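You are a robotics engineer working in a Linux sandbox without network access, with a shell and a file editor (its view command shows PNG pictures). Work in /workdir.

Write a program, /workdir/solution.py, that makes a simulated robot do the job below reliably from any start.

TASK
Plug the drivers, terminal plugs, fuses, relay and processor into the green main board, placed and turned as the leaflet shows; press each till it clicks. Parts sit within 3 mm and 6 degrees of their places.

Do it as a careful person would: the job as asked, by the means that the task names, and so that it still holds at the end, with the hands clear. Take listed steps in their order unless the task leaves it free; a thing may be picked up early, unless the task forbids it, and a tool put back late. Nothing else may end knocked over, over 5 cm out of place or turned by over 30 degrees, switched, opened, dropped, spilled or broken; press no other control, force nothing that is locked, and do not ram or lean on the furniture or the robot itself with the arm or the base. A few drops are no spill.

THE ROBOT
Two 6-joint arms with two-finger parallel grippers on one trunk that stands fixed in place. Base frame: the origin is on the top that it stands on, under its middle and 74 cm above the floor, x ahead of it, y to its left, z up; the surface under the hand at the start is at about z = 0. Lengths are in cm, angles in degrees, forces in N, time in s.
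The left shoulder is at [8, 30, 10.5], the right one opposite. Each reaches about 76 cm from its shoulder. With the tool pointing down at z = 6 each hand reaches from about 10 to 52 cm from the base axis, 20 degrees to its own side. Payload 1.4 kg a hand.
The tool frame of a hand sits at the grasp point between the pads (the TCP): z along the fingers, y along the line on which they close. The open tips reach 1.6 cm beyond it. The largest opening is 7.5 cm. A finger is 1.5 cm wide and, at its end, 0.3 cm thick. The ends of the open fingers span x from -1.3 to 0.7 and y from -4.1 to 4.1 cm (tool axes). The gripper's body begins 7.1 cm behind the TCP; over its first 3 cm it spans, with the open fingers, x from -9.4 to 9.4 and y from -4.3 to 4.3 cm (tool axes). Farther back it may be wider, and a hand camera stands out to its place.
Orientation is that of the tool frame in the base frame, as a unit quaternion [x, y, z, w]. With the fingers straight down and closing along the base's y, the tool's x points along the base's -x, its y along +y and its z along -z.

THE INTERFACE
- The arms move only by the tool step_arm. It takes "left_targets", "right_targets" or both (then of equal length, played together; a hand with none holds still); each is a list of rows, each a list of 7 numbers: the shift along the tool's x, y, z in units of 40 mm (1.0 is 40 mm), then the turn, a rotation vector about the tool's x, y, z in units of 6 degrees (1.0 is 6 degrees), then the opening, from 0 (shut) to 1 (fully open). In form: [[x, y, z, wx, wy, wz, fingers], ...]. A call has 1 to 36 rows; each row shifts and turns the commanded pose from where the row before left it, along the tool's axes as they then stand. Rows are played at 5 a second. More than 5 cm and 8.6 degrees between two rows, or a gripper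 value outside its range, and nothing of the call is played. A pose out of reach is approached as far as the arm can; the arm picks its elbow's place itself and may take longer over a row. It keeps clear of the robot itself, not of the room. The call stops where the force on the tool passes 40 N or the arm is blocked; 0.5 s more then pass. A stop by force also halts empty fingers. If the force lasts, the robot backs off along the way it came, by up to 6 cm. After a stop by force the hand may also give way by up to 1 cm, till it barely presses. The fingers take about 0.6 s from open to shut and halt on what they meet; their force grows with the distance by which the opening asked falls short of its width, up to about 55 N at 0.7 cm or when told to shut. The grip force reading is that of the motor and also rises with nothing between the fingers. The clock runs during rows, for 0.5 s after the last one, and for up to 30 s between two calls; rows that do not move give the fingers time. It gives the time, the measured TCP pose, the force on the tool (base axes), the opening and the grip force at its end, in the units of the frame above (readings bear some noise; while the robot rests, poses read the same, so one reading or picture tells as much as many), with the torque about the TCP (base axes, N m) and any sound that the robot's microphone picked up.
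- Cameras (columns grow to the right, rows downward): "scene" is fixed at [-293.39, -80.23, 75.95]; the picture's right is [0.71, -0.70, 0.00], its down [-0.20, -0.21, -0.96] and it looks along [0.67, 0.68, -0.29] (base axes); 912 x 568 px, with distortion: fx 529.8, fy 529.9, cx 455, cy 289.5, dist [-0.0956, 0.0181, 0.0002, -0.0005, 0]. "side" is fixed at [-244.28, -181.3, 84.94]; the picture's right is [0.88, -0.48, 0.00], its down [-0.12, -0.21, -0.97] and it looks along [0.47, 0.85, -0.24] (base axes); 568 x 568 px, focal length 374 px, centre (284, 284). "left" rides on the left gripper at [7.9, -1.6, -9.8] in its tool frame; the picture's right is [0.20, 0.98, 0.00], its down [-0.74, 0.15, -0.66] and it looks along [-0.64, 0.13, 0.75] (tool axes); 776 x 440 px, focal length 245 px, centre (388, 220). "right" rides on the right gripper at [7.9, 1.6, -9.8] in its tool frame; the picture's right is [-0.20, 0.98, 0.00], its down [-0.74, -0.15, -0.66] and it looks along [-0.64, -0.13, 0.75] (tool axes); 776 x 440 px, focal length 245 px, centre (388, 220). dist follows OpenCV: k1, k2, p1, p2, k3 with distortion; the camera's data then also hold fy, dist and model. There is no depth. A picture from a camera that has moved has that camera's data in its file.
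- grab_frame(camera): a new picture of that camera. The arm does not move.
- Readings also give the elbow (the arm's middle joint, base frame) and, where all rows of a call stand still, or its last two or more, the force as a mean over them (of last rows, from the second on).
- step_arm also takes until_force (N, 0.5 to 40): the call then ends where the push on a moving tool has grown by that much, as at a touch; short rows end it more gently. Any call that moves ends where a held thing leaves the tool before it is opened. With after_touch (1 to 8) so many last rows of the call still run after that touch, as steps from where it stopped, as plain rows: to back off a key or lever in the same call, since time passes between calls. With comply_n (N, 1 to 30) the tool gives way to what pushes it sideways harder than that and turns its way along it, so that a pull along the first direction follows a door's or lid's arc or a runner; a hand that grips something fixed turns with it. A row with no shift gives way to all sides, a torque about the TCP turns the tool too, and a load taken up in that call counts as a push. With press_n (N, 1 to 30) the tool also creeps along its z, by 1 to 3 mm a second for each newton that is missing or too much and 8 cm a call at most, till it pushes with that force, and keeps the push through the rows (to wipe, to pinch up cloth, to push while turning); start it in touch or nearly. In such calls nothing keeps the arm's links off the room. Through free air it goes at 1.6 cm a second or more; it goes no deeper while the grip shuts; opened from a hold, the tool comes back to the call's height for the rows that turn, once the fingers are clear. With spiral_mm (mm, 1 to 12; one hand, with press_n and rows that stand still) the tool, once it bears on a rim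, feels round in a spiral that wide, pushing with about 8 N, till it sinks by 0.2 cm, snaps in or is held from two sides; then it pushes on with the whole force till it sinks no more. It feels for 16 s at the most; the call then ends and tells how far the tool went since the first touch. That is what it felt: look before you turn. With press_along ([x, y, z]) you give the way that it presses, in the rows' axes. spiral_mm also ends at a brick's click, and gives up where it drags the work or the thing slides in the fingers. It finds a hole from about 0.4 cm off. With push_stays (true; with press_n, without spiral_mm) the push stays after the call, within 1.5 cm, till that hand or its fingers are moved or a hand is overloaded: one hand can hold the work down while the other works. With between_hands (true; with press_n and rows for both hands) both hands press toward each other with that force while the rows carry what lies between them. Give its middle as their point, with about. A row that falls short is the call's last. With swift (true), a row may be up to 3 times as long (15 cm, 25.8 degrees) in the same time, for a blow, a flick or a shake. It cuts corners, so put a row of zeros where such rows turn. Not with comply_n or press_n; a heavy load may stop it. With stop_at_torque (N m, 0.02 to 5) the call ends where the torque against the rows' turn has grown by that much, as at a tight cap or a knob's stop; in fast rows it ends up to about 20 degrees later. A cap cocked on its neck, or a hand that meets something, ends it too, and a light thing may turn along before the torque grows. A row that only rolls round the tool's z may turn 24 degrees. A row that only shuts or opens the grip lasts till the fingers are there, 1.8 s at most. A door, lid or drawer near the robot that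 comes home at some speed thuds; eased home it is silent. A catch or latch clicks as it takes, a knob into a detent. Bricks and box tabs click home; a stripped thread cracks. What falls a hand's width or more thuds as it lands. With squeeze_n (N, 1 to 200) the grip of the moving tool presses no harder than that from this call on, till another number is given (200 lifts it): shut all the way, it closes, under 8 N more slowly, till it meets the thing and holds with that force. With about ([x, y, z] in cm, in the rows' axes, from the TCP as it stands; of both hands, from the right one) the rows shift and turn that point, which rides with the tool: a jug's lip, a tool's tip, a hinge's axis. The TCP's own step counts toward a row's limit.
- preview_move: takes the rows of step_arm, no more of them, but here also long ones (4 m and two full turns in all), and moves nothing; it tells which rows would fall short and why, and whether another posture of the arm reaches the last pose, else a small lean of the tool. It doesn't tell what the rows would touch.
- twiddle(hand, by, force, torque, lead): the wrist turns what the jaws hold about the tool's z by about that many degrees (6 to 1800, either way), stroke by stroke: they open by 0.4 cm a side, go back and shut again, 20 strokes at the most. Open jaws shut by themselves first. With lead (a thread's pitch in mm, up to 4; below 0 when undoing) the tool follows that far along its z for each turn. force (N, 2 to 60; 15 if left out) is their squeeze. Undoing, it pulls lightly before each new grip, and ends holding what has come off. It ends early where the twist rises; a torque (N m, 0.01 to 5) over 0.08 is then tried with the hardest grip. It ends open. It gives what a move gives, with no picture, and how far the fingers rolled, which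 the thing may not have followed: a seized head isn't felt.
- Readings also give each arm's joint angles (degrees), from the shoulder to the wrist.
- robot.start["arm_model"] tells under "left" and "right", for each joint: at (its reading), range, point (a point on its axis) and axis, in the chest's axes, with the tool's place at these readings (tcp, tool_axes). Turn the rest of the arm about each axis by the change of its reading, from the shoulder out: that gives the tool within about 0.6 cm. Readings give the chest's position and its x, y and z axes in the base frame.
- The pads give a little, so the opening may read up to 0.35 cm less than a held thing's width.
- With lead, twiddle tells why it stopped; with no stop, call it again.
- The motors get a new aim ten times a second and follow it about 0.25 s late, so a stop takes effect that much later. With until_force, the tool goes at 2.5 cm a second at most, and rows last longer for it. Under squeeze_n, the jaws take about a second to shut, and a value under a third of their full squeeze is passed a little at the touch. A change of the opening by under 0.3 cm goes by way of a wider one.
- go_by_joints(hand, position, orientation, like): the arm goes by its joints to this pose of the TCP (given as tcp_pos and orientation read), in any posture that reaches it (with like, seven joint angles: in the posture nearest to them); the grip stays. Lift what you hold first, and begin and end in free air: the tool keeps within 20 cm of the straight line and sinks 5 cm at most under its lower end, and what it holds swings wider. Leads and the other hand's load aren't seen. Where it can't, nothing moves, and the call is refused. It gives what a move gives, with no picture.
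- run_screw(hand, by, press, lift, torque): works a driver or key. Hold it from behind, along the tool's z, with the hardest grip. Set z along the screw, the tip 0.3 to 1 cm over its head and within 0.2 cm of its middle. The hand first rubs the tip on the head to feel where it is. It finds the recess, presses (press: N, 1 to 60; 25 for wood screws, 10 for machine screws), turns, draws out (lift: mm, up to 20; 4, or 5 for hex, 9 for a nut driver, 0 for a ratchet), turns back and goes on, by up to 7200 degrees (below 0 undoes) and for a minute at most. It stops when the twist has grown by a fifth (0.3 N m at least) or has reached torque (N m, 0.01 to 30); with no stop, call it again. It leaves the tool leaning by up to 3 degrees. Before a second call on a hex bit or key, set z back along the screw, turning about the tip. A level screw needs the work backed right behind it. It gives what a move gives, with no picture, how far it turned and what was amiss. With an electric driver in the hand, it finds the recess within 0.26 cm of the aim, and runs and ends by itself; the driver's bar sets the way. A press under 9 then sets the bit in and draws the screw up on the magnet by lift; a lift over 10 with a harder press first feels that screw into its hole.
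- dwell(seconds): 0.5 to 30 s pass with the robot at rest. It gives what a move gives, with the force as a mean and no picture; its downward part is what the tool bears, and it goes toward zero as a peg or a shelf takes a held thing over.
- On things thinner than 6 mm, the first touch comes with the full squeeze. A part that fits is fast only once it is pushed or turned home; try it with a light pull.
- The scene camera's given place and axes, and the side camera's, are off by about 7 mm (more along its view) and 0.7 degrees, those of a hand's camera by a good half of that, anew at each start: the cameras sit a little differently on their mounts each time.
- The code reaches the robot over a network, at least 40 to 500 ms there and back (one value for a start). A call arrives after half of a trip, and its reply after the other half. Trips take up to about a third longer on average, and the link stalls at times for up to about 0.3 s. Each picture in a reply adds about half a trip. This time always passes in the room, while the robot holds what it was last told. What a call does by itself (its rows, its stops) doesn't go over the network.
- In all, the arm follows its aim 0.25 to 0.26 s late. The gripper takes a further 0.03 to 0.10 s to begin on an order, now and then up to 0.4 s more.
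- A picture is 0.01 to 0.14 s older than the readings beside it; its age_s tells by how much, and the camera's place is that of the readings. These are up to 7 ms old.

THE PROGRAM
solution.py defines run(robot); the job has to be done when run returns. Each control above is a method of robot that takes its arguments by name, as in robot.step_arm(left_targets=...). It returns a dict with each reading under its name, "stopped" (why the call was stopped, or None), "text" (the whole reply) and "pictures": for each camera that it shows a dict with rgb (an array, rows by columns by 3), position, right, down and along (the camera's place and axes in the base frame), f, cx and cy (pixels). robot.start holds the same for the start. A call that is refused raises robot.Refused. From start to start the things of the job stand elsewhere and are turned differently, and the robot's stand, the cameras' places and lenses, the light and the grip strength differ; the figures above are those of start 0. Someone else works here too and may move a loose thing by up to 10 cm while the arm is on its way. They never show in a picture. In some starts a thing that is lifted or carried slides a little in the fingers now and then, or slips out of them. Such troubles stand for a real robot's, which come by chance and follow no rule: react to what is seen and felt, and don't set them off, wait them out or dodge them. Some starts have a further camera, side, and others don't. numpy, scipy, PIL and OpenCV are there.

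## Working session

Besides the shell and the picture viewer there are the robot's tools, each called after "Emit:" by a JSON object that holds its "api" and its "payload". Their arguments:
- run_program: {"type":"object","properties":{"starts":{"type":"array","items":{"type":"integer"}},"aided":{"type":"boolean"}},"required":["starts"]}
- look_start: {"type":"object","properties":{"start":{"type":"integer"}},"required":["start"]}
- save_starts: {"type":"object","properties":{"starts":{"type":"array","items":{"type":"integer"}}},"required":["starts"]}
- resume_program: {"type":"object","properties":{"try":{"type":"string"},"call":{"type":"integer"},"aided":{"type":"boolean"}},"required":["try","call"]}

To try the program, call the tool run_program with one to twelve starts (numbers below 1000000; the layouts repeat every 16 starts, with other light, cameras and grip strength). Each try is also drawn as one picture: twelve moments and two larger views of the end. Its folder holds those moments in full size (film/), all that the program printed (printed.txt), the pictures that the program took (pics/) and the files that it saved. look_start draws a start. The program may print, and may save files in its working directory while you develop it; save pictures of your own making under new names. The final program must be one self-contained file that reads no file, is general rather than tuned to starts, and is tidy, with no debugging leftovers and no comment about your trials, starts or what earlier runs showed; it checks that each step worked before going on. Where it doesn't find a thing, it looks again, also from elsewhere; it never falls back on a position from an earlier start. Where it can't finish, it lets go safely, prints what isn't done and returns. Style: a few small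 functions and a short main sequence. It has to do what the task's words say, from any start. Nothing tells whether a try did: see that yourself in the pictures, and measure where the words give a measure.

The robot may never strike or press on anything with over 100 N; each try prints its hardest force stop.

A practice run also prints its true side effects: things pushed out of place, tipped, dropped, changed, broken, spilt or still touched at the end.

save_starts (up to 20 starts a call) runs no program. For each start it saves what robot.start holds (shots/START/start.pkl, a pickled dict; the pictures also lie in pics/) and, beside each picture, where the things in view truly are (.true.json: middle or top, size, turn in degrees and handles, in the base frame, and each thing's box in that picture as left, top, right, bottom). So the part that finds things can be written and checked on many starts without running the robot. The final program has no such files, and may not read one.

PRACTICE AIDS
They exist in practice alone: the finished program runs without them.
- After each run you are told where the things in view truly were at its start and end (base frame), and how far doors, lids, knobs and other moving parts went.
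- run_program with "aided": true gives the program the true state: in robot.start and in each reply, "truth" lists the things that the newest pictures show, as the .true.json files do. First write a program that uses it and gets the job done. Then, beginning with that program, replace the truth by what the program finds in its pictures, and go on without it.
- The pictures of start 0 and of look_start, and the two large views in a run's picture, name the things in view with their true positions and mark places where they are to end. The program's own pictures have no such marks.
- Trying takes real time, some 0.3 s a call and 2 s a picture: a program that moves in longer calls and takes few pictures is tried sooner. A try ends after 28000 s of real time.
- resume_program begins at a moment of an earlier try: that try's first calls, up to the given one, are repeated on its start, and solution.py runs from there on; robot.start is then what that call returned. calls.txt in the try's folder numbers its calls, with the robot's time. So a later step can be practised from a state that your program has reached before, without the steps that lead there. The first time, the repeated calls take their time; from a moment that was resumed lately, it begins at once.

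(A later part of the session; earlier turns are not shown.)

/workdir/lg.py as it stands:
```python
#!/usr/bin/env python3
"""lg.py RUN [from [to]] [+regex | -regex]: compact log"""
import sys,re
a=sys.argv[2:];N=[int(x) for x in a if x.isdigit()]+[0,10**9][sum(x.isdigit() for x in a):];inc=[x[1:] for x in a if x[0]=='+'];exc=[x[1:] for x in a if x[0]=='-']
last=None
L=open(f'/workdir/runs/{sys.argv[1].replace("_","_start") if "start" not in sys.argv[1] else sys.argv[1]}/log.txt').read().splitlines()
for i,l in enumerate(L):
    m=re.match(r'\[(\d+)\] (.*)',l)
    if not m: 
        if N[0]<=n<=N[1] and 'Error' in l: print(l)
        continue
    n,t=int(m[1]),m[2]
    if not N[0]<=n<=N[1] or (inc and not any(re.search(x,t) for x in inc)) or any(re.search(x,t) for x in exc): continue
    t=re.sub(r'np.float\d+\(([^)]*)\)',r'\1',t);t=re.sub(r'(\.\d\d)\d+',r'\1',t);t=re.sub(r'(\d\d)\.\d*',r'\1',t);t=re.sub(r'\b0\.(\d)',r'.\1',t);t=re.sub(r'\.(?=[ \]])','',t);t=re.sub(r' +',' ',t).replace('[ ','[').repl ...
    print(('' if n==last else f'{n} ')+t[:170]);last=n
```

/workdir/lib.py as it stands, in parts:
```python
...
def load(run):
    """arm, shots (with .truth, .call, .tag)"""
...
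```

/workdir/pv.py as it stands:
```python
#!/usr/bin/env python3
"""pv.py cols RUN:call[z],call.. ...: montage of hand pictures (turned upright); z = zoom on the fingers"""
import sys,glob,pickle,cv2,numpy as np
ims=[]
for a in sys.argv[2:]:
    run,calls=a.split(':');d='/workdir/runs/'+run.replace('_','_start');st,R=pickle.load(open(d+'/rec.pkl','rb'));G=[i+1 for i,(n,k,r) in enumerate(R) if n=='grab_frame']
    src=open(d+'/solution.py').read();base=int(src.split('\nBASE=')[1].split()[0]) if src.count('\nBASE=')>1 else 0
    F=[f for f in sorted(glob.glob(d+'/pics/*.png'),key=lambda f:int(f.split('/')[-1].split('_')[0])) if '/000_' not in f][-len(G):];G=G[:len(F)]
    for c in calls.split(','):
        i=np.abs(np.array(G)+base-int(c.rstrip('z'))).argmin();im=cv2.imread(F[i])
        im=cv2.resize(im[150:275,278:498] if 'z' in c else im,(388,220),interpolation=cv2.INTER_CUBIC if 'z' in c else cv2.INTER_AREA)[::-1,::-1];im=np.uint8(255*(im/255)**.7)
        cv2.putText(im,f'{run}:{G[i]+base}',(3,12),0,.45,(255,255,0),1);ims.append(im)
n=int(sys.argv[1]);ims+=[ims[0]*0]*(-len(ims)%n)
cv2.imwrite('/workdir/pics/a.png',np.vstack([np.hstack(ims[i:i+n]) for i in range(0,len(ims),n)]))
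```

```bash
cd /workdir && ./lg.py 017_15 -stops.so.far -^calib -^stock | head -150
```

```text
27 leaflet .38 [65 -1.5 0 0 0 -134]
37 leaflet .39 [65 -1.5 0 0 0 -134]
CP 37 t=93 ('yellow fuse', -10, -4.8)
grip 38 7.03 [4 -12 0 0 .15 0 1.1] tilt 12 [20 56 45 69 96 39]
41 grip 29 12 [5 174 0 0 .3 0 .6] tilt 6.0 [18 67 24 84 92 36]
43 last look [-.14 .22 0 -.01 .01 .95] yellow fuse at [52 13 .38] r 49 up [0 -1 0] yaw -163 sh .73 cv 1.15 | d [-.27 .67 -.02] tilt 90/90 dyaw -0
45 at grip [.08 0 .03 -.13 -.12 -.2]
48 hold [-.1 -.01 -.09 -.01 3.65 .05] moved .14 share .44 width 2.81
hold anew [-.02 -3.01 -.22 -178 .43 25] .75
CP 48 t=158 ('yellow fuse', -10, -4.8)
seat [300 300] False
rest 126 up [0 1 0] [41 46] [-28 28 94 49 93 19]
50 hold [-.01 .05 0 .01 .4 -.02] moved .04 share .66 width 2.81
54 laid yellow fuse at [40 47 .38] r 39 up [0 1 0] yaw -135 sh .00 cv .00 | d [-.15 -.28 -.02] tilt 90/90 dyaw -0
CP 54 t=172 ('yellow fuse', -10, -4.8)
grip 16 8.52 [3 -54 0 0 0 0 1.1] tilt 36 [-50 31 104 49 54 87]
58 grip 16 8.52 [1 -54 0 0 0 0 1.1] tilt 36 [-50 32 103 49 54 87]
60 last look [-.1 .06 -.09 1.67 1.86 .8] yellow fuse at [40 48 .35] r 39 up [0 -1 .04] yaw 46 sh .79 cv 1.54 | d [-.1 .09 -.05] tilt 88/90 dyaw 1
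62 at grip [-.1 -.03 -.02 -.27 .06 -.13]
65 hold [-.08 -.04 0 0 -14 -.13] moved .02 share .92 width 2.79
CP 65 t=197 ('yellow fuse', -10, -4.8)
seat [316 3.54] True
67 hold [-.01 0 .02 .06 .71 .06] moved .01 share .84 width 2.79
sight [.14 .15 3.51 .39 .29 .21] .63 d [-.32 -.23 .15] tilt 0/18 dyaw 0
70 hold [.03 .01 .01 -.13 2.09 .36] moved .02 share .88 width 2.79
sight [.01 .07 1.23 .11 .07 -.23] .69 d [-.19 -.21 .17] tilt 0/18 dyaw -0
72 press 1.2 9.8
73 press 2.4 13
74 press 3.6 18
75 press 4.8 22
76 press 6.0 25
77 hold [-.12 .06 -.19 .03 -11 .08] moved .16 share .0 width 2.79
hold anew [-.37 .06 -.37 .03 -22 -.22] .41
sight [-.11 -1.2 .36 -29 .43 -1.03] .5 d [-.04 -.11 -.09] tilt 29/22 dyaw -1
80 hold [-.46 -.01 -.32 -.1 -17 .2] moved .26 share .3 width 2.79
hold anew [-.59 1.41 -2.08 -37 82 94] .55
sight [1.82 .6 3.74 67 -71 -65] .69 d [-.13 -.07 .31] tilt 91/75 dyaw -89
81 REFUSED step_arm row 1 steps farther than a row can; nothing moved
SETBACK row 1 steps farther than a row can; nothing moved
CP 81 t=225 ('yellow fuse', -10, -4.8)
82 seat [300 300] False
rest 151 up [0 -1 0] [46 32] [4 31 92 50 121 79]
83 SAYS left hand out of reach, approached as far as the arm can: row 9 (row 9: joint 6 at its end (1 is at the shoulder); short by .8 cm and 7.0 degrees)
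SETBACK the arm fell short
CP 83 t=235 ('yellow fuse', -10, -4.8)
84 seat [300 300] False
rest 151 up [0 -1 0] [41 49] [-35 26 100 48 57 -76]
88 hold [-.03 .01 -.01 .02 -.1 .21] moved .03 share .47 width 2.79
94 laid yellow fuse at [40 48 .38] r 39 up [0 -1 0] yaw 135 sh .00 cv .00 | d [-.25 .08 -.02] tilt 90/90 dyaw 89
CP 94 t=257 ('yellow fuse', -10, -4.8)
grip 20 3.8 [5 177 0 0 .3 0 1.1] tilt 3.0 [-23 31 89 59 87 -66]
98 grip 20 3.8 [5 177 0 0 .3 0 1.1] tilt 3.0 [-29 36 81 60 90 20]
100 last look [-.01 -.31 0 .13 -.32 .12] yellow fuse at [40 48 .38] r 39 up [-.01 -1 0] yaw -133 sh .77 cv 1.24 | d [.02 -.2 -.02] tilt 90/90 dyaw 1
104 at grip [.07 .02 .07 .01 .19 .02]
107 hold [-.13 -.04 -.1 .07 4.08 -.25] moved .18 share .69 width 2.78
CP 107 t=285 ('yellow fuse', -10, -4.8)
seat [300 300] False
rest 125 up [0 -1 0] [49 31] [0 36 81 65 83 -102]
109 hold [-.05 .01 -.02 -.01 2.9 .02] moved .05 share .64 width 2.78
113 laid yellow fuse at [48 31 .38] r 42 up [0 -1 0] yaw 75 sh .00 cv .00 | d [-.14 -.05 -.02] tilt 90/90 dyaw -1
CP 113 t=300 ('yellow fuse', -10, -4.8)
grip 20 3.8 [5 177 0 0 .3 0 1.1] tilt 3.0 [2 35 83 63 86 -101]
117 grip 20 3.8 [5 3 0 0 .3 0 1.1] tilt 3.0 [5 35 85 61 92 -96]
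119 last look [.02 .19 .03 -.11 .45 -.23] yellow fuse at [48 32 .42] r 43 up [0 1 .01] yaw -104 sh .79 cv 1.24 | d [-.01 .11 .02] tilt 90/90 dyaw 0
122 at grip [-.03 -.09 -.05 .09 .32 -.05]
125 hold [-.11 -.05 -.05 -.03 3.03 -.09] moved .13 share .34 width 2.82
hold anew [-.26 -.06 -.03 -.06 10 -.15] .41
CP 125 t=332 ('yellow fuse', -10, -4.8)
seat [300 300] False
rest 127 up [0 1 0] [16 -6.16] [72 29 92 57 96 75]
127 hold [.07 .02 .04 -.03 -5.06 .17] moved .09 share .64 width 2.82
hold anew [.11 .01 .02 -.04 -6.34 .18] .69
131 laid yellow fuse at [16 -7.6 .38] r 39 up [0 1 0] yaw 0 sh .00 cv .00 | d [-.04 -.17 -.02] tilt 90/90 dyaw -0
CP 131 t=348 ('yellow fuse', -10, -4.8)
grip 20 3.8 [5 3 0 0 .3 0 1.1] tilt 3.0 [68 33 87 62 85 70]
135 grip 20 3.8 [5 174 0 0 .3 0 1.1] tilt 6.0 [71 29 91 58 94 74]
137 last look [.07 .02 .03 .2 .51 -.38] yellow fuse at [16 -7.57 .41] r 39 up [.01 -1 -0] yaw -180 sh .72 cv 1.22 | d [-.01 -.13 .01] tilt 90/90 dyaw -0
139 at grip [.07 .11 0 .17 .16 .05]
142 hold [-.03 -.02 -.07 -.02 2.02 .02] moved .07 share .73 width 2.76
CP 142 t=367 ('yellow fuse', -10, -4.8)
seat [300 300] False
rest 127 up [0 -1 0] [39 12] [25 29 92 59 97 87]
144 hold [0 .01 -.04 -.02 1.24 .15] moved .03 share .66 width 2.76
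148 laid yellow fuse at [40 12 .38] r 39 up [0 -1 0] yaw -120 sh .00 cv .00 | d [.12 -.2 -.02] tilt 90/90 dyaw -0
CP 148 t=380 ('yellow fuse', -10, -4.8)
grip 20 3.8 [5 177 0 0 .3 0 1.1] tilt 3.0 [22 30 91 59 92 85]
152 grip 21 4.02 [5 174 0 0 .3 0 1.1] tilt 6.0 [31 30 90 60 83 -86]
154 last look [.1 .17 .02 -.11 .48 -.04] yellow fuse at [41 11 .4] r 40 up [-.01 -1 .01] yaw 60 sh .85 cv 1.16 | d [.79 -.41 0] tilt 90/90 dyaw 0
156 at grip [-.02 .02 0 .05 .12 .18]
159 hold [-.07 -.01 -.05 .01 3.38 -.05] moved .09 share .19 width 2.81
hold anew [-.09 -.01 -.08 .03 5.81 -.06] .1
CP 159 t=402 ('yellow fuse', -10, -4.8)
seat [300 300] False
rest 128 up [0 -1 0] [38 49] [-29 26 96 47 93 18]
161 hold [.04 .01 .01 -.11 -1.49 .15] moved .04 share .29 width 2.81
165 laid yellow fuse at [39 48 .38] r 38 up [0 -1 0] yaw -135 sh .00 cv .00 | d [.08 -.01 -.02] tilt 90/90 dyaw -1
CP 165 t=419 ('yellow fuse', -10, -4.8)
grip 20 3.8 [5 177 0 0 .3 0 1.1] tilt 3.0 [-30 34 84 59 90 18]
169 grip 22 8.52 [1 -54 0 0 0 0 1.1] tilt 36 [-51 31 104 49 54 86]
171 last look [-.11 .11 -.12 1.6 1.72 .27] yellow fuse at [39 48 .32] r 38 up [0 -1 .04] yaw 46 sh .80 cv 1.53 | d [-.07 .15 -.08] tilt 88/90 dyaw -0
174 at grip [-.04 -.03 -.01 -.14 .13 -.09]
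177 hold [-.05 -.03 .02 -.1 -15 .06] moved .02 share .91 width 2.81
CP 177 t=448 ('yellow fuse', -10, -4.8)
seat [316 14] True
179 hold [-.02 0 .01 .1 .37 .08] moved .01 share .85 width 2.81
sight [.29 .04 3.41 .38 -.03 .51] .63 d [-.3 -.26 .15] tilt 0/18 dyaw 1
183 hold [.03 .01 0 -.05 2.12 .28] moved .01 share .88 width 2.81
sight [-.09 .06 1.25 .02 -.11 -.45] .69 d [-.33 -.2 .19] tilt 0/18 dyaw -0
185 press 1.2 11
186 press 2.4 14
187 press 3.6 19
188 press 4.8 23
189 press 6.0 22
190 press 7.2 23
191 hold [-.11 .07 -.1 .2 -7.4 -.14] moved .14 share .13 width 2.81
hold anew [.5 .02 -3.89 .19 91 -.18] .79
193 SETBACK the main board has moved
CP 193 t=481 ('yellow fuse', -10, -4.8)
194 seat [300 300] True
rest 157 up [0 -1 0] [38 48] [-37 20 112 32 55 -59]
196 hold [.06 -.01 .05 -.06 -1.24 .12] moved .05 share .56 width 2.84
202 laid yellow fuse at [39 48 .38] r 38 up [0 -1 0] yaw -120 sh .00 cv .00 | d [-.61 .11 -.05] tilt 90/90 dyaw -0
CP 202 t=500 ('yellow fuse', -10, -4.8)
grip 20 3.8 [5 -180 0 0 .3 0 1.1] tilt .0 [-31 36 81 63 89 31]
206 grip 20 3.8 [5 0 0 0 .3 0 1.1] tilt .0 [-31 37 80 63 89 32]
208 last look [-.06 -.01 -.02 .06 -.19 .82] yellow fuse at [40 48 .36] r 39 up [0 1 0] yaw 61 sh .84 cv 1.24 | d [-.05 -.02 -.06] tilt 90/90 dyaw 1
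210 at grip [.05 .06 -.03 .1 .17 .02]
213 hold [-.03 -.03 -.02 -.06 4.64 .05] moved .04 share .59 width 2.78
CP 213 t=521 ('yellow fuse', -10, -4.8)
seat [300 300] False
rest 125 up [0 1 0] [49 31] [1 35 82 64 85 -101]
215 hold [-.07 0 -.02 0 4.24 -.15] moved .07 share .49 width 2.78
hold anew [-.16 0 0 0 8.27 -.16] .51
SETBACK the part has turned in the fingers
CP 215 t=530 ('yellow fuse', -10, -4.8)
216 seat [300 300] False
rest 128 up [0 1 0] [16 -9.78] [75 30 89 61 75 -87]
218 hold [-.01 .02 .02 .08 3.13 -.31] moved .02 share .77 width 2.78
224 laid yellow fuse at [16 -8.39 .38] r 40 up [0 1 0] yaw -165 sh .00 cv .00 | d [-.68 -.05 -.23] tilt 90/90 dyaw -0
CP 224 t=550 ('yellow fuse', -10, -4.8)
grip 20 3.8 [5 -6 0 0 .3 0 1.1] tilt 6.0 [79 30 89 60 82 -84]
228 grip 23 6.78 [5 156 0 0 .15 0 1.1] tilt 24 [69 32 87 64 64 -93]
230 last look [-.08 .1 -.07 1.5 2.32 -2.12] yellow fuse at [16 -8.39 .37] r 40 up [-.03 -1 .04] yaw 13 sh .88 cv .37 | d [-.16 -.16 .05] tilt 88/90 dyaw -2
233 at grip [.04 .01 .06 -.03 -.19 -.05]
236 hold [-.07 -.03 -.12 -.15 3.55 .05] moved .13 share .74 width 2.82
CP 236 t=578 ('yellow fuse', -10, -4.8)
seat [300 300] False
rest 127 up [0 -1 0] [42 12] [22 22 104 39 68 -47]
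238 hold [-.01 .01 0 .08 -1.2 .03] moved .02 share .81 width 2.82
242 laid yellow fuse at [41 12 .38] r 40 up [0 -1 0] yaw 105 sh .00 cv .00 | d [-.08 -.2 -.03] tilt 90/90 dyaw -0Exception ignored on flushing sys.stdout:
BrokenPipeError: [Errno 32] Broken pipe
```

```bash
cd /workdir && ./pv.py 3 017_15:60z,65z,67z,70z,77z,80z && python3 - <<'E'
import pickle
st,R=pickle.load(open('/workdir/runs/017_start15/rec.pkl','rb'))
for i in (60,62,63,64,65,67,70,71,72,73,74,75,76,77):
    n,k,r=R[i-1]
    print(i,n,[ {a:b for a,b in t.items() if a not in('name','size','box')} for t in r.get('truth',[]) if 'fuse' in t['name']],r.get('left_ft_force'))
E
```

```text
60 grab_frame [{'centre': [40.4, 47.5, 0.4], 'yaw': -135.0, 'tilt': 90, 'foot_top_z': [0.0, 0.9]}, {'centre': [73.5, 31.7, 0.4], 'yaw': 25.0, 'tilt': 90, 'foot_top_z': [0.0, 0.9]}] None
62 step_arm [{'centre': [40.4, 47.5, 0.4], 'yaw': -135.0, 'tilt': 90, 'foot_top_z': [0.0, 0.9]}, {'centre': [73.5, 31.7, 0.4], 'yaw': 25.0, 'tilt': 90, 'foot_top_z': [0.0, 0.9]}] [-0.8, -1.7, -0.5]
63 step_arm [{'centre': [40.3, 47.5, 0.4], 'yaw': -135.0, 'tilt': 90, 'foot_top_z': [0.0, 0.9]}, {'centre': [73.5, 31.7, 0.4], 'yaw': 25.0, 'tilt': 90, 'foot_top_z': [0.0, 0.9]}] [-0.3, -1.4, 0.0]
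64 step_arm [{'centre': [40.3, 47.4, 5.0], 'yaw': -135.0, 'tilt': 90, 'foot_top_z': [4.6, 5.5]}, {'centre': [73.5, 31.7, 0.4], 'yaw': 25.0, 'tilt': 90, 'foot_top_z': [0.0, 0.9]}] [-1.6, -4.0, -2.2]
65 grab_frame [{'centre': [40.3, 47.4, 5.1], 'yaw': -135.0, 'tilt': 90, 'foot_top_z': [4.6, 5.5]}, {'centre': [73.5, 31.7, 0.4], 'yaw': 25.0, 'tilt': 90, 'foot_top_z': [0.0, 0.9]}] None
67 grab_frame [{'centre': [41.1, 24.1, 6.7], 'yaw': 121.0, 'tilt': 18, 'foot_top_z': [5.2, 8.2]}, {'centre': [73.5, 31.7, 0.4], 'yaw': 25.0, 'tilt': 90, 'foot_top_z': [0.0, 0.9]}] None
70 grab_frame [{'centre': [41.2, 24.0, 4.4], 'yaw': 121.0, 'tilt': 17, 'foot_top_z': [2.9, 5.9]}, {'centre': [73.5, 31.7, 0.4], 'yaw': 25.0, 'tilt': 90, 'foot_top_z': [0.0, 0.9]}] None
71 step_arm [{'centre': [41.5, 24.0, 4.0], 'yaw': 121.0, 'tilt': 17, 'foot_top_z': [2.4, 5.5]}, {'centre': [73.5, 31.7, 0.4], 'yaw': 25.0, 'tilt': 90, 'foot_top_z': [0.0, 0.9]}] [2.1, -1.4, 2.3]
72 step_arm [{'centre': [41.4, 24.0, 3.7], 'yaw': 121.0, 'tilt': 16, 'foot_top_z': [2.2, 5.3]}, {'centre': [73.5, 31.7, 0.4], 'yaw': 25.0, 'tilt': 90, 'foot_top_z': [0.0, 0.9]}] [-1.3, -2.2, 9.8]
73 step_arm [{'centre': [41.5, 24.1, 3.6], 'yaw': 121.0, 'tilt': 22, 'foot_top_z': [2.1, 5.1]}, {'centre': [73.5, 31.7, 0.4], 'yaw': 25.0, 'tilt': 90, 'foot_top_z': [0.0, 0.9]}] [-4.7, -2.0, 13.8]
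74 step_arm [{'centre': [41.6, 24.2, 3.5], 'yaw': 121.0, 'tilt': 28, 'foot_top_z': [2.0, 5.0]}, {'centre': [73.5, 31.7, 0.4], 'yaw': 25.0, 'tilt': 90, 'foot_top_z': [0.0, 0.9]}] [-7.9, -0.4, 18.7]
75 step_arm [{'centre': [41.7, 24.2, 3.5], 'yaw': 120.0, 'tilt': 34, 'foot_top_z': [2.0, 4.9]}, {'centre': [73.5, 31.7, 0.4], 'yaw': 25.0, 'tilt': 90, 'foot_top_z': [0.0, 0.9]}] [-11.1, -1.6, 22.5]
76 step_arm [{'centre': [41.8, 24.3, 3.4], 'yaw': 120.0, 'tilt': 43, 'foot_top_z': [2.0, 4.8]}, {'centre': [73.5, 31.7, 0.4], 'yaw': 25.0, 'tilt': 90, 'foot_top_z': [0.0, 0.9]}] [-13.0, -1.2, 25.8]
77 grab_frame [{'centre': [41.8, 24.3, 3.4], 'yaw': 120.0, 'tilt': 45, 'foot_top_z': [2.0, 4.7]}, {'centre': [73.5, 31.7, 0.4], 'yaw': 25.0, 'tilt': 90, 'foot_top_z': [0.0, 0.9]}] None
```

View /workdir/pics/a.png

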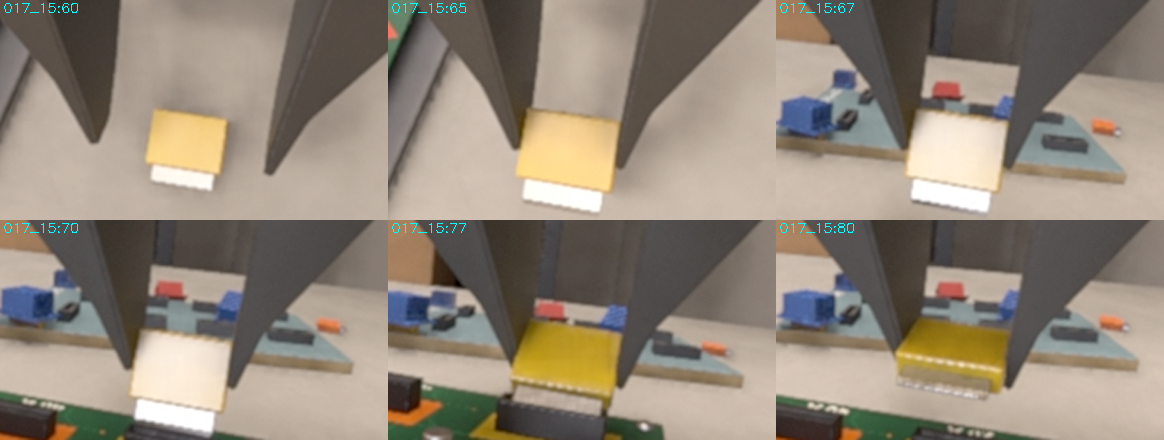

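```bash
cd /workdir && ./lg.py 017_15 +CP | tail -12; ./lg.py 017_15 290 375 -stops.so.far -^calib -^stock
```

```text
    if time.time()-T0>LIMIT: raise TimeoutError('dev limit')
TimeoutError: dev limit
292 at grip [-.06 -.12 0 -.16 .12 -.37]
295 hold [-.01 -.01 -.06 .13 -.39 -.1] moved .04 share .76 width 2.71
CP 295 t=717 ('relay', .8, -4.8)
seat [311] True
rest 4.48 up [0 0 1] [4 -12] [71 38 93 52 45 87]
297 hold [.03 .01 .02 -.07 .56 .04] moved .02 share .71 width 2.71
302 laid relay at [4 -12 1.61] r 42 up [0 0 1] yaw -75 sh .00 cv .00 | d [-.1 -.19 .04] tilt 0/1 dyaw 1
CP 302 t=733 ('relay', .8, -4.8)
grip 2.46 1.08 [3 18 0 0 .6 0 1.1] tilt 18 [104 48 61 79 104 -57]
306 grip 2.34 .95 [3 18 0 0 .6 0 1.1] tilt 18 [104 48 62 79 104 -58]
309 last look [.02 .22 .01 -.38 -.95 .29] relay at [4.07 -11 1.62] r 42 up [.01 .01 1] yaw -75 sh .83 cv .28 | d [-.03 .09 .05] tilt 1/1 dyaw 1
313 at grip [.28 .06 .05 .01 .68 .11]
316 hold [-.14 -.03 .05 -.05 .1 -0] moved .09 share .78 width 2.73
CP 316 t=765 ('relay', .8, -4.8)
seat [.85] True
319 hold [.03 .01 .01 -.06 .81 .06] moved .02 share .65 width 2.73
sight [-.25 -.6 2.22 .85 -.56 -.11] .63 d [.08 -.05 -.16] tilt 1/0 dyaw -0
323 hold [.01 .01 0 -.08 .34 .07] moved .01 share .64 width 2.73
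sight [.08 -.06 .95 .23 .03 .4] .64 d [.02 -.04 -.14] tilt 0/1 dyaw 0
325 press 1.2 6.8
326 SAYS heard: snap
press 2.4 10
327 hold [-.05 .01 -.06 -.07 -1.25 .05] moved .05 share .6 width 2.73
sight [-.02 -.02 -.05 -.93 .07 .3] .63 d [.01 .04 -.13] tilt 1/2 dyaw 0
332 check [(.58, .31), (-.0, .23), (.24, .29), (.0, .23)] [.05 0 .01 -.17 .76 -.01] d [0 -.04 -.09] tilt 0/0 dyaw 0
CP 332 t=799 ('processor', 8.8, -4.8)
grip 1.65 1.1 [3 6 0 0 .15 0 1.1] tilt 6.0 [58 -15 139 55 94 -106]
336 grip 1.65 1.1 [3 6 0 0 .15 0 1.1] tilt 6.0 [58 -15 139 55 94 -105]
338 last look [-.09 -.07 .09 -2.55 -2.22 -.16] processor at [22 15 2.11] r 22 up [.05 .03 1] yaw -76 sh .92 cv .76 | d [-.09 -.19 .06] tilt 3/2 dyaw -0
342 at grip [-.02 .01 .01 -.1 -.03 .21]
345 hold [-.1 -.02 -.09 -.94 .63 .8] moved .15 share .86 width 4.52
CP 345 t=830 ('processor', 8.8, -4.8)
seat [.63] True
347 hold [.06 .01 .07 .72 3.58 -.55] moved .04 share .01 width 4.52
hold anew [.01 -.03 -.18 .67 -3.82 -.45] .35
sight [-.23 -.28 2.67 -3.06 .25 .87] .58 d [-.01 -.06 .19] tilt 3/2 dyaw -0
351 hold [.13 .01 .1 -.13 3.41 .11] moved .11 share .47 width 4.52
hold anew [.12 .01 .12 -.13 3.52 .1] .47
sight [-.09 .16 .64 4.31 .23 .12] .54 d [-.15 -.1 .06] tilt 4/4 dyaw 0
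355 hold [-.04 0 -.02 .1 -.73 -.08] moved .04 share .39 width 4.52
sight [.09 -.21 1.3 -.06 -.47 .08] .55 d [-.08 -.11 .02] tilt 0/3 dyaw 0
359 hold [-.05 0 -.02 .1 -.67 -.11] moved .04 share .39 width 4.52
sight [0 -.18 .94 .32 -.06 .23] .54 d [-.16 -.09 .07] tilt 0/2 dyaw -1
361 SAYS heard: snap
press 1.2 8.4
362 hold [.02 0 .01 .04 .76 .01] moved .01 share .44 width 4.52
sight [-.07 .17 .22 .12 -.58 .1] .52 d [-.12 -.14 .05] tilt 1/3 dyaw 0
367 check [(.43, .35), (.41, .33)] [.01 .01 .12 .77 1.07 .13] d [-.02 .02 -.18] tilt 0/3 dyaw 0
369 check [(.71, .68), (.64, .65)] [.01 -.06 .12 .56 1.75 .29] d [-.02 .02 -.18] tilt 0/3 dyaw 0
CP 369 t=883 ('orange fuse', -5.4, -4.8)
grip 38 21 [4 -48 3.74 3.75 -.26 .12 .39] tilt 48 [1 69 32 32 104 16]
373 grip 192 133 [5 -49 3.47 3.28 .64 -.45 .47] tilt 49 [1 73 24 35 105 16]
drag .87 on top 0 [-4 69 34 29 98 51] [-.71 -.71 0]
```

```bash
cd /workdir && sed -i "s/n,t=int(m\[1\]),m\[2\]/n,t=int(m[1]),m[2].replace('checkpoint','CP')/" lg.py; ./lg.py 017_11 -stops.so.far -^calib -^stock -^hold -^at.grip -^seat -^leaflet| cut -c1-150 | head -130
```

```text
37 CP 37 t=98 ('yellow fuse', -10, -4.8)
grip 25 8.16 [4 9 0 0 .15 0 1.1] tilt 9.0 [58 -4 133 50 83 95]
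41 grip 25 8.16 [4 9 0 0 .15 0 1.1] tilt 9.0 [58 -4 132 50 83 95]
43 last look [-.05 -.02 .04 -.2 -1.33 -.41] yellow fuse at [12 -6.09 1.43] r 25 up [.02 -1 .01] yaw -37 sh .81 cv 1.39 | d [-.29 -.17 .03] tilt 89/90 
48 CP 48 t=163 ('yellow fuse', -10, -4.8)
rest 24 up [0 -1 0] [48 -32] [1 37 78 60 89 -44]
50 SETBACK the part has turned in the fingers
CP 50 t=171 ('yellow fuse', -10, -4.8)
51 rest 132 up [0 -1 0] [38 -20] [16 13 114 43 78 -58]
59 laid yellow fuse at [37 -20 .38] r 33 up [0 -1 0] yaw 75 sh .00 cv .00 | d [-.03 .53 -.02] tilt 90/90 dyaw 2
CP 59 t=191 ('yellow fuse', -10, -4.8)
grip 20 3.8 [4 0 0 0 .3 0 1.1] tilt .0 [23 22 102 54 92 -51]
63 grip 22 5.93 [4 6 0 0 .3 0 1.1] tilt 6.0 [7 9 121 46 87 113]
65 last look [.15 .07 .05 .01 -.24 -.56] yellow fuse at [36 -20 .44] r 32 up [0 -1 0] yaw -106 sh .79 cv 1.27 | d [-.87 .21 .04] tilt 90/90 dyaw 0
71 CP 71 t=221 ('yellow fuse', -10, -4.8)
rest 9.48 up [1 0 0] [36 -18] [18 7 123 26 93 4]
77 laid yellow fuse at [36 -19 1.43] r 33 up [1 0 0] yaw 105 sh .00 cv .00 | d [.19 .83 .93] tilt 90/89 dyaw 32
CP 77 t=238 ('yellow fuse', -10, -4.8)
grip 6.65 3.16 [0 45 0 0 .3 0 1.1] tilt 45 [1 23 105 65 49 -109]
81 grip 31 .8 [1 84 0 0 .3 0 1.1] tilt 6.0 [22 19 107 53 86 -83]
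83 last look [.01 .03 .05 .71 .1 -.07] yellow fuse at [38 -19 .41] r 34 up [0 1 -.01] yaw 15 sh .87 cv 1.19 | d [-.09 .02 .01] tilt 91/90 dyaw 0
88 CP 88 t=259 ('yellow fuse', -10, -4.8)
rest 127 up [0 1 0] [38 -19] [18 16 110 43 90 -11]
94 laid yellow fuse at [37 -19 .38] r 33 up [0 1 0] yaw -60 sh .00 cv .00 | d [-.16 .04 -.02] tilt 90/90 dyaw 1
CP 94 t=274 ('yellow fuse', -10, -4.8)
grip 20 3.8 [4 -177 0 0 .3 0 1.1] tilt 3.0 [27 16 112 51 95 -92]
98 grip 20 3.8 [4 3 0 0 .3 0 1.1] tilt 3.0 [27 16 111 51 95 -92]
100 last look [.03 -.05 .02 .1 .36 .24] yellow fuse at [37 -19 .41] r 33 up [0 -1 0] yaw 120 sh .85 cv 1.24 | d [-.13 .07 .01] tilt 90/90 dyaw 1
105 CP 105 t=305 ('yellow fuse', -10, -4.8)
rest 126 up [0 -1 0] [39 -13] [24 30 90 56 99 69]
113 laid yellow fuse at [40 -12 .38] r 39 up [0 -1 0] yaw -45 sh .00 cv .00 | d [-.34 -.07 -.02] tilt 90/90 dyaw 1
CP 113 t=328 ('yellow fuse', -10, -4.8)
grip 20 3.8 [4 0 0 0 .3 0 1.1] tilt .0 [21 33 86 60 92 67]
117 grip 20 3.8 [4 177 0 0 .3 0 1.1] tilt 3.0 [32 29 91 59 89 -102]
119 last look [.06 .03 .01 -.06 .07 .65] yellow fuse at [41 -11 .4] r 40 up [0 1 0] yaw -44 sh .91 cv 1.23 | d [.41 .58 -0] tilt 90/90 dyaw 1
125 CP 125 t=356 ('yellow fuse', -10, -4.8)
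rest 7.28 up [1 0 0] [42 -11] [25 30 87 62 100 85]
127 SETBACK the part has turned in the fingers
CP 127 t=367 ('yellow fuse', -10, -4.8)
128 rest 9.48 up [1 0 0] [36 -18] [19 6 120 34 93 4]
134 laid yellow fuse at [36 -19 1.43] r 33 up [1 0 0] yaw 105 sh .00 cv .00 | d [.09 .23 -.57] tilt 90/90 dyaw -89
CP 134 t=383 ('yellow fuse', -10, -4.8)
grip 6.65 3.16 [0 45 0 0 .3 0 1.1] tilt 45 [1 23 105 65 49 -109]
138 grip 33 3.78 [3 66 0 0 .15 0 1.1] tilt 24 [12 15 112 52 68 -88]
140 last look [.09 -.22 .02 .35 .11 -.18] yellow fuse at [36 -19 .39] r 32 up [0 -1 -.01] yaw -169 sh .76 cv 1.02 | d [-.11 -.14 -.01] tilt 90/90 dyaw
147 CP 147 t=416 ('yellow fuse', -10, -4.8)
rest 127 up [0 -1 0] [38 -20] [22 5 126 27 108 35]
153 laid yellow fuse at [37 -20 .38] r 33 up [0 -1 0] yaw 75 sh .00 cv .00 | d [-.23 .13 -.02] tilt 90/90 dyaw 1
CP 153 t=431 ('yellow fuse', -10, -4.8)
grip 20 3.8 [4 0 0 0 .3 0 1.1] tilt .0 [23 22 102 54 92 -51]
157 grip 20 3.8 [4 -180 0 0 .3 0 1.1] tilt .0 [23 22 102 54 92 -52]
159 last look [-.01 .04 .03 .95 .08 .08] yellow fuse at [37 -20 .42] r 33 up [-.02 1 .01] yaw -105 sh .84 cv 1.23 | d [-.12 .01 .02] tilt 90/90 dyaw 1
165 CP 165 t=457 ('yellow fuse', -10, -4.8)
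rest 24 up [0 1 0] [35 -20] [12 16 111 52 95 87]
167 SETBACK the part has turned in the fingers
CP 167 t=465 ('yellow fuse', -10, -4.8)
168 rest 131 up [0 1 0] [38 -19] [17 17 109 53 78 -87]
176 laid yellow fuse at [37 -19 .38] r 33 up [0 1 0] yaw -75 sh .00 cv .00 | d [-.12 .34 -.12] tilt 90/88 dyaw 31
CP 176 t=489 ('yellow fuse', -10, -4.8)
grip 20 3.81 [4 -174 0 0 .3 0 1.1] tilt 6.0 [28 20 107 53 98 -76]
180 grip 28 11 [4 -24 0 0 .15 0 1.1] tilt 24 [23 17 109 57 116 100]
182 last look [-.09 .13 .01 -.09 .05 .2] yellow fuse at [36 -20 .39] r 32 up [0 -1 -0] yaw -76 sh .79 cv .84 | d [-.92 0 -.01] tilt 90/90 dyaw 1
188 CP 188 t=520 ('yellow fuse', -10, -4.8)
rest 127 up [0 -1 0] [38 -19] [12 18 108 55 69 -92]
190 SETBACK the part has turned in the fingers
CP 190 t=531 ('yellow fuse', -10, -4.8)
191 rest 132 up [0 -1 0] [47 -29] [2 22 105 30 106 29]
197 laid yellow fuse at [47 -30 .38] r 41 up [0 -1 0] yaw 150 sh .00 cv .00 | d [-.29 .51 -.02] tilt 90/90 dyaw 1
CP 197 t=548 ('yellow fuse', -10, -4.8)
grip 17 10 [1 -54 0 0 0 0 1.1] tilt 36 [-22 28 108 36 57 101]
201 grip 21 8.52 [1 -60 0 0 0 0 1.1] tilt 30 [-20 28 105 40 63 102]
203 last look [-.01 -.07 -.09 .11 -.47 .07] yellow fuse at [47 -31 .28] r 41 up [-.01 -1 -.01] yaw 150 sh .67 cv .75 | d [-.05 .09 -.12] tilt 90/90 dy
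208 CP 208 t=571 ('yellow fuse', -10, -4.8)
210 sight [-.1 .03 3.46 .44 -.38 .15] .81 d [.01 0 -0] tilt 1/9 dyaw 0
214 sight [-.15 -.04 1.33 .02 .04 -.1] .77 d [.05 -.06 .07] tilt 0/8 dyaw 1
216 press 1.2 4.5
217 press 2.4 7.5
218 press 3.6 10
219 press 4.8 35
222 SETBACK the main board has moved
CP 222 t=602 ('yellow fuse', -10, -4.8)
225 sight [.06 -.03 3.57 .15 -.18 .2] .81 d [.13 -.08 -.09] tilt 0/1 dyaw 1
229 sight [-.1 0 1.27 -.12 -.14 -.34] .64 d [.03 -.01 .01] tilt 0/8 dyaw 1
231 press 1.2 10
232 press 2.4 21
233 SETBACK stopped in row 2 (right hand): the force on the tool passed its limit at 55 N (the readings are from after the stop); the commanded pose i
CP 233 t=625 ('yellow fuse', -10, -4.8)
238 sight [.02 1.19 4.05 20 -.45 -.02] .81 d [.07 0 0] tilt 21/23 dyaw 1
239 REFUSED step_arm row 1 steps farther than a row can; nothing moved
SETBACK row 1 steps farther than a row can; nothing moved
CP 239 t=630 ('relay', .8, -4.8)
rest 126 up [0 -1 0] [37 -21] [31 16 113 50 101 -89]
240 SETBACK the arm fell short
CP 240 t=641 ('relay', .8, -4.8)
241 rest 126 up [0 -1 0] [47 -32] [9 31 91 56 101 -96]
249 laid yellow fuse at [47 -31 .38] r 41 up [0 -1 0] yaw 15 sh .00 cv .00 | d [-.03 -.19 -.07] tilt 90/90 dyaw 1
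CP 249 t=656 ('relay', .8, -4.8)
grip 20 3.22 [4 159 0 0 .6 0 1.1] tilt 21 [0 58 40 61 102 27]
253 grip 20 3.5 [4 156 0 0 .45 0 1.1] tilt 24 [0 53 50 54 104 28]
255 last look [.02 .1 -.29 -.08 .75 .04] relay at [59 -31 1.06] r 54 up [.01 1 -.01] yaw 151 sh .93 cv .77 | d [-.07 .08 -.43] tilt 90/90 dyaw -1
262 CP 262 t=685 ('relay', .8, -4.8)
rest 15 up [0 1 0] [41 -40] [-15 10 116 26 93 1]
268 laid relay at [41 -39 1.36] r 37 up [0 1 0] yaw 165 sh .00 cv .00 | d [.11 .14 -.08] tilt 90/90 dyaw 1
CP 268 t=698 ('relay', .8, -4.8)
grip 11 5.21 [3 -48 0 0 0 0 1.1] tilt 42 [8 43 85 70 130 -59]
272 grip 17 2.0 [1 -57 0 0 -.3 0 1.1] tilt 33 [6 38 88 66 123 -65]
274 last look [-.1 .13 .04 .65 -.69 -.3] relay at [41 -39 1.42] r 37 up [.01 -1 .01] yaw -16 sh .84 cv -.20 | d [-.15 .13 -.02] tilt 89/90 dyaw 180
SETBACK the part is no longer where it was
CP 274 t=713 ('relay', .8, -4.8)
280 grip 19 13 [3 -48 0 0 0 0 1.1] tilt 42 [8 43 86 70 130 -60]
284 grip 19 13 [3 -48 0 0 0 0 1.1] tilt 42 [8 43 85 71 130 -59]
286 last look [-.06 .06 -.01 1.96 -1.2 .56] relay at [41 -39 1.41] r 37 up [-.01 1 .04] yaw 165 sh .82 cv -.47 | d [-.12 .17 -.03] tilt 88/90 dyaw 0
SETBACK the part is no longer where it was
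CP 286 t=751 ('relay', .8, -4.8)
292 grip 20 3.52 [4 165 0 0 .75 0 1.1] tilt 15 [-15 20 103 40 93 1]
296 grip 20 3.52 [4 165 0 0 .75 0 1.1] tilt 15 [-15 20 103 40 93 1]
298 last look [-.04 -.29 -.17 -.71 -.08 -.73] relay at [41 -39 1.18] r 37 up [0 1 -.01] yaw 164 sh .95 cv .79 | d [-.05 -.03 -.27] tilt 91/90 dyaw -1
303 CP 303 t=794 ('relay', .8, -4.8)
rest 15 up [0 1 0] [38 -21] [17 10 117 36 89 -12]
309 laid relay at [37 -20 1.36] r 33 up [0 1 0] yaw -150 sh .00 cv .00 | d [.25 .02 -.06] tilt 90/90 dyaw -0
CP 309 t=807 ('relay', .8, -4.8)
grip 13 4.07 [3 -54 0 0 -.3 0 1.1] tilt 36 [43 24 112 53 127 -73]
313 grip 13 4.07 [3 -54 0 0 -.3 0 1.1] tilt 36 [44 22 114 51 127 -75]
315 last look [-.15 .11 .06 1.03 .05 -.7] relay at [36 -20 1.44] r 32 up [-.01 1 .02] yaw -149 sh .82 cv -.12 | d [-.22 .05 .03] tilt 89/90 dyaw 1
320 CP 320 t=833 ('relay', .8, -4.8)
322 sight [.01 .25 3.37 .9 .22 .47] .78 d [-.13 .02 .08] tilt 1/5 dyaw -1
325 sight [-.05 -.16 1.38 -7.5 -.62 -.35] .75 d [-.11 .08 .08] tilt 8/4 dyaw -0
329 sight [-.07 .29 1.22 12 0 .34] .77 d [-.01 .03 -0] tilt 13/12 dyaw 0
330 REFUSED step_arm row 1 steps farther than a row can; nothing moved
SETBACK row 1 steps farther than a row can; nothing moved
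```

```bash
cd /workdir && ./lg.py 017_11 203 233 +^hold | cut -c1-120; ./lg.py 017_11 315 335 +^hold | cut -c1-120; ./pv.py 4 017_11:208z,214z,220z,229z,315z,320z,325z,329z
```

```text
208 hold [.02 .01 .16 .01 -8.5 .01] moved .1 share .52 width 2.81
210 hold [.05 -.01 -.01 .11 2.38 -.02] moved .04 share .89 width 2.81
214 hold [.04 -.01 0 .12 2.25 -.02] moved .04 share .89 width 2.81
220 hold [.1 .03 .04 .08 3.24 -.17] moved .11 share .36 width 2.81
hold anew [.19 .03 -.06 .08 9.03 -.17] .42
225 hold [-.04 0 -.01 -.05 .73 .12] moved .03 share .56 width 2.81
229 hold [.03 -.01 -.02 -.14 -.02 .31] moved .03 share .83 width 2.81
320 hold [.01 .07 .12 .13 -3.26 .22] moved .1 share .84 width 2.67
322 hold [0 -.01 .06 -.19 2.47 -.01] moved .04 share .82 width 2.67
325 hold [-.08 .01 .01 -.08 -6.04 .04] moved .04 share .75 width 2.67
hold anew [-.15 -.01 .12 -.15 -7.42 .4] .78
329 hold [.06 -.01 -.01 -.04 8.09 -.26] moved .03 share .92 width 2.67
hold anew [.22 .01 -.07 -.26 12 -.27] .91
333 hold [-.12 -.03 0 .32 -4.06 -.25] moved .1 share .84 width 2.67
hold anew [-.32 -.04 .1 70 -5.5 56] .91
```

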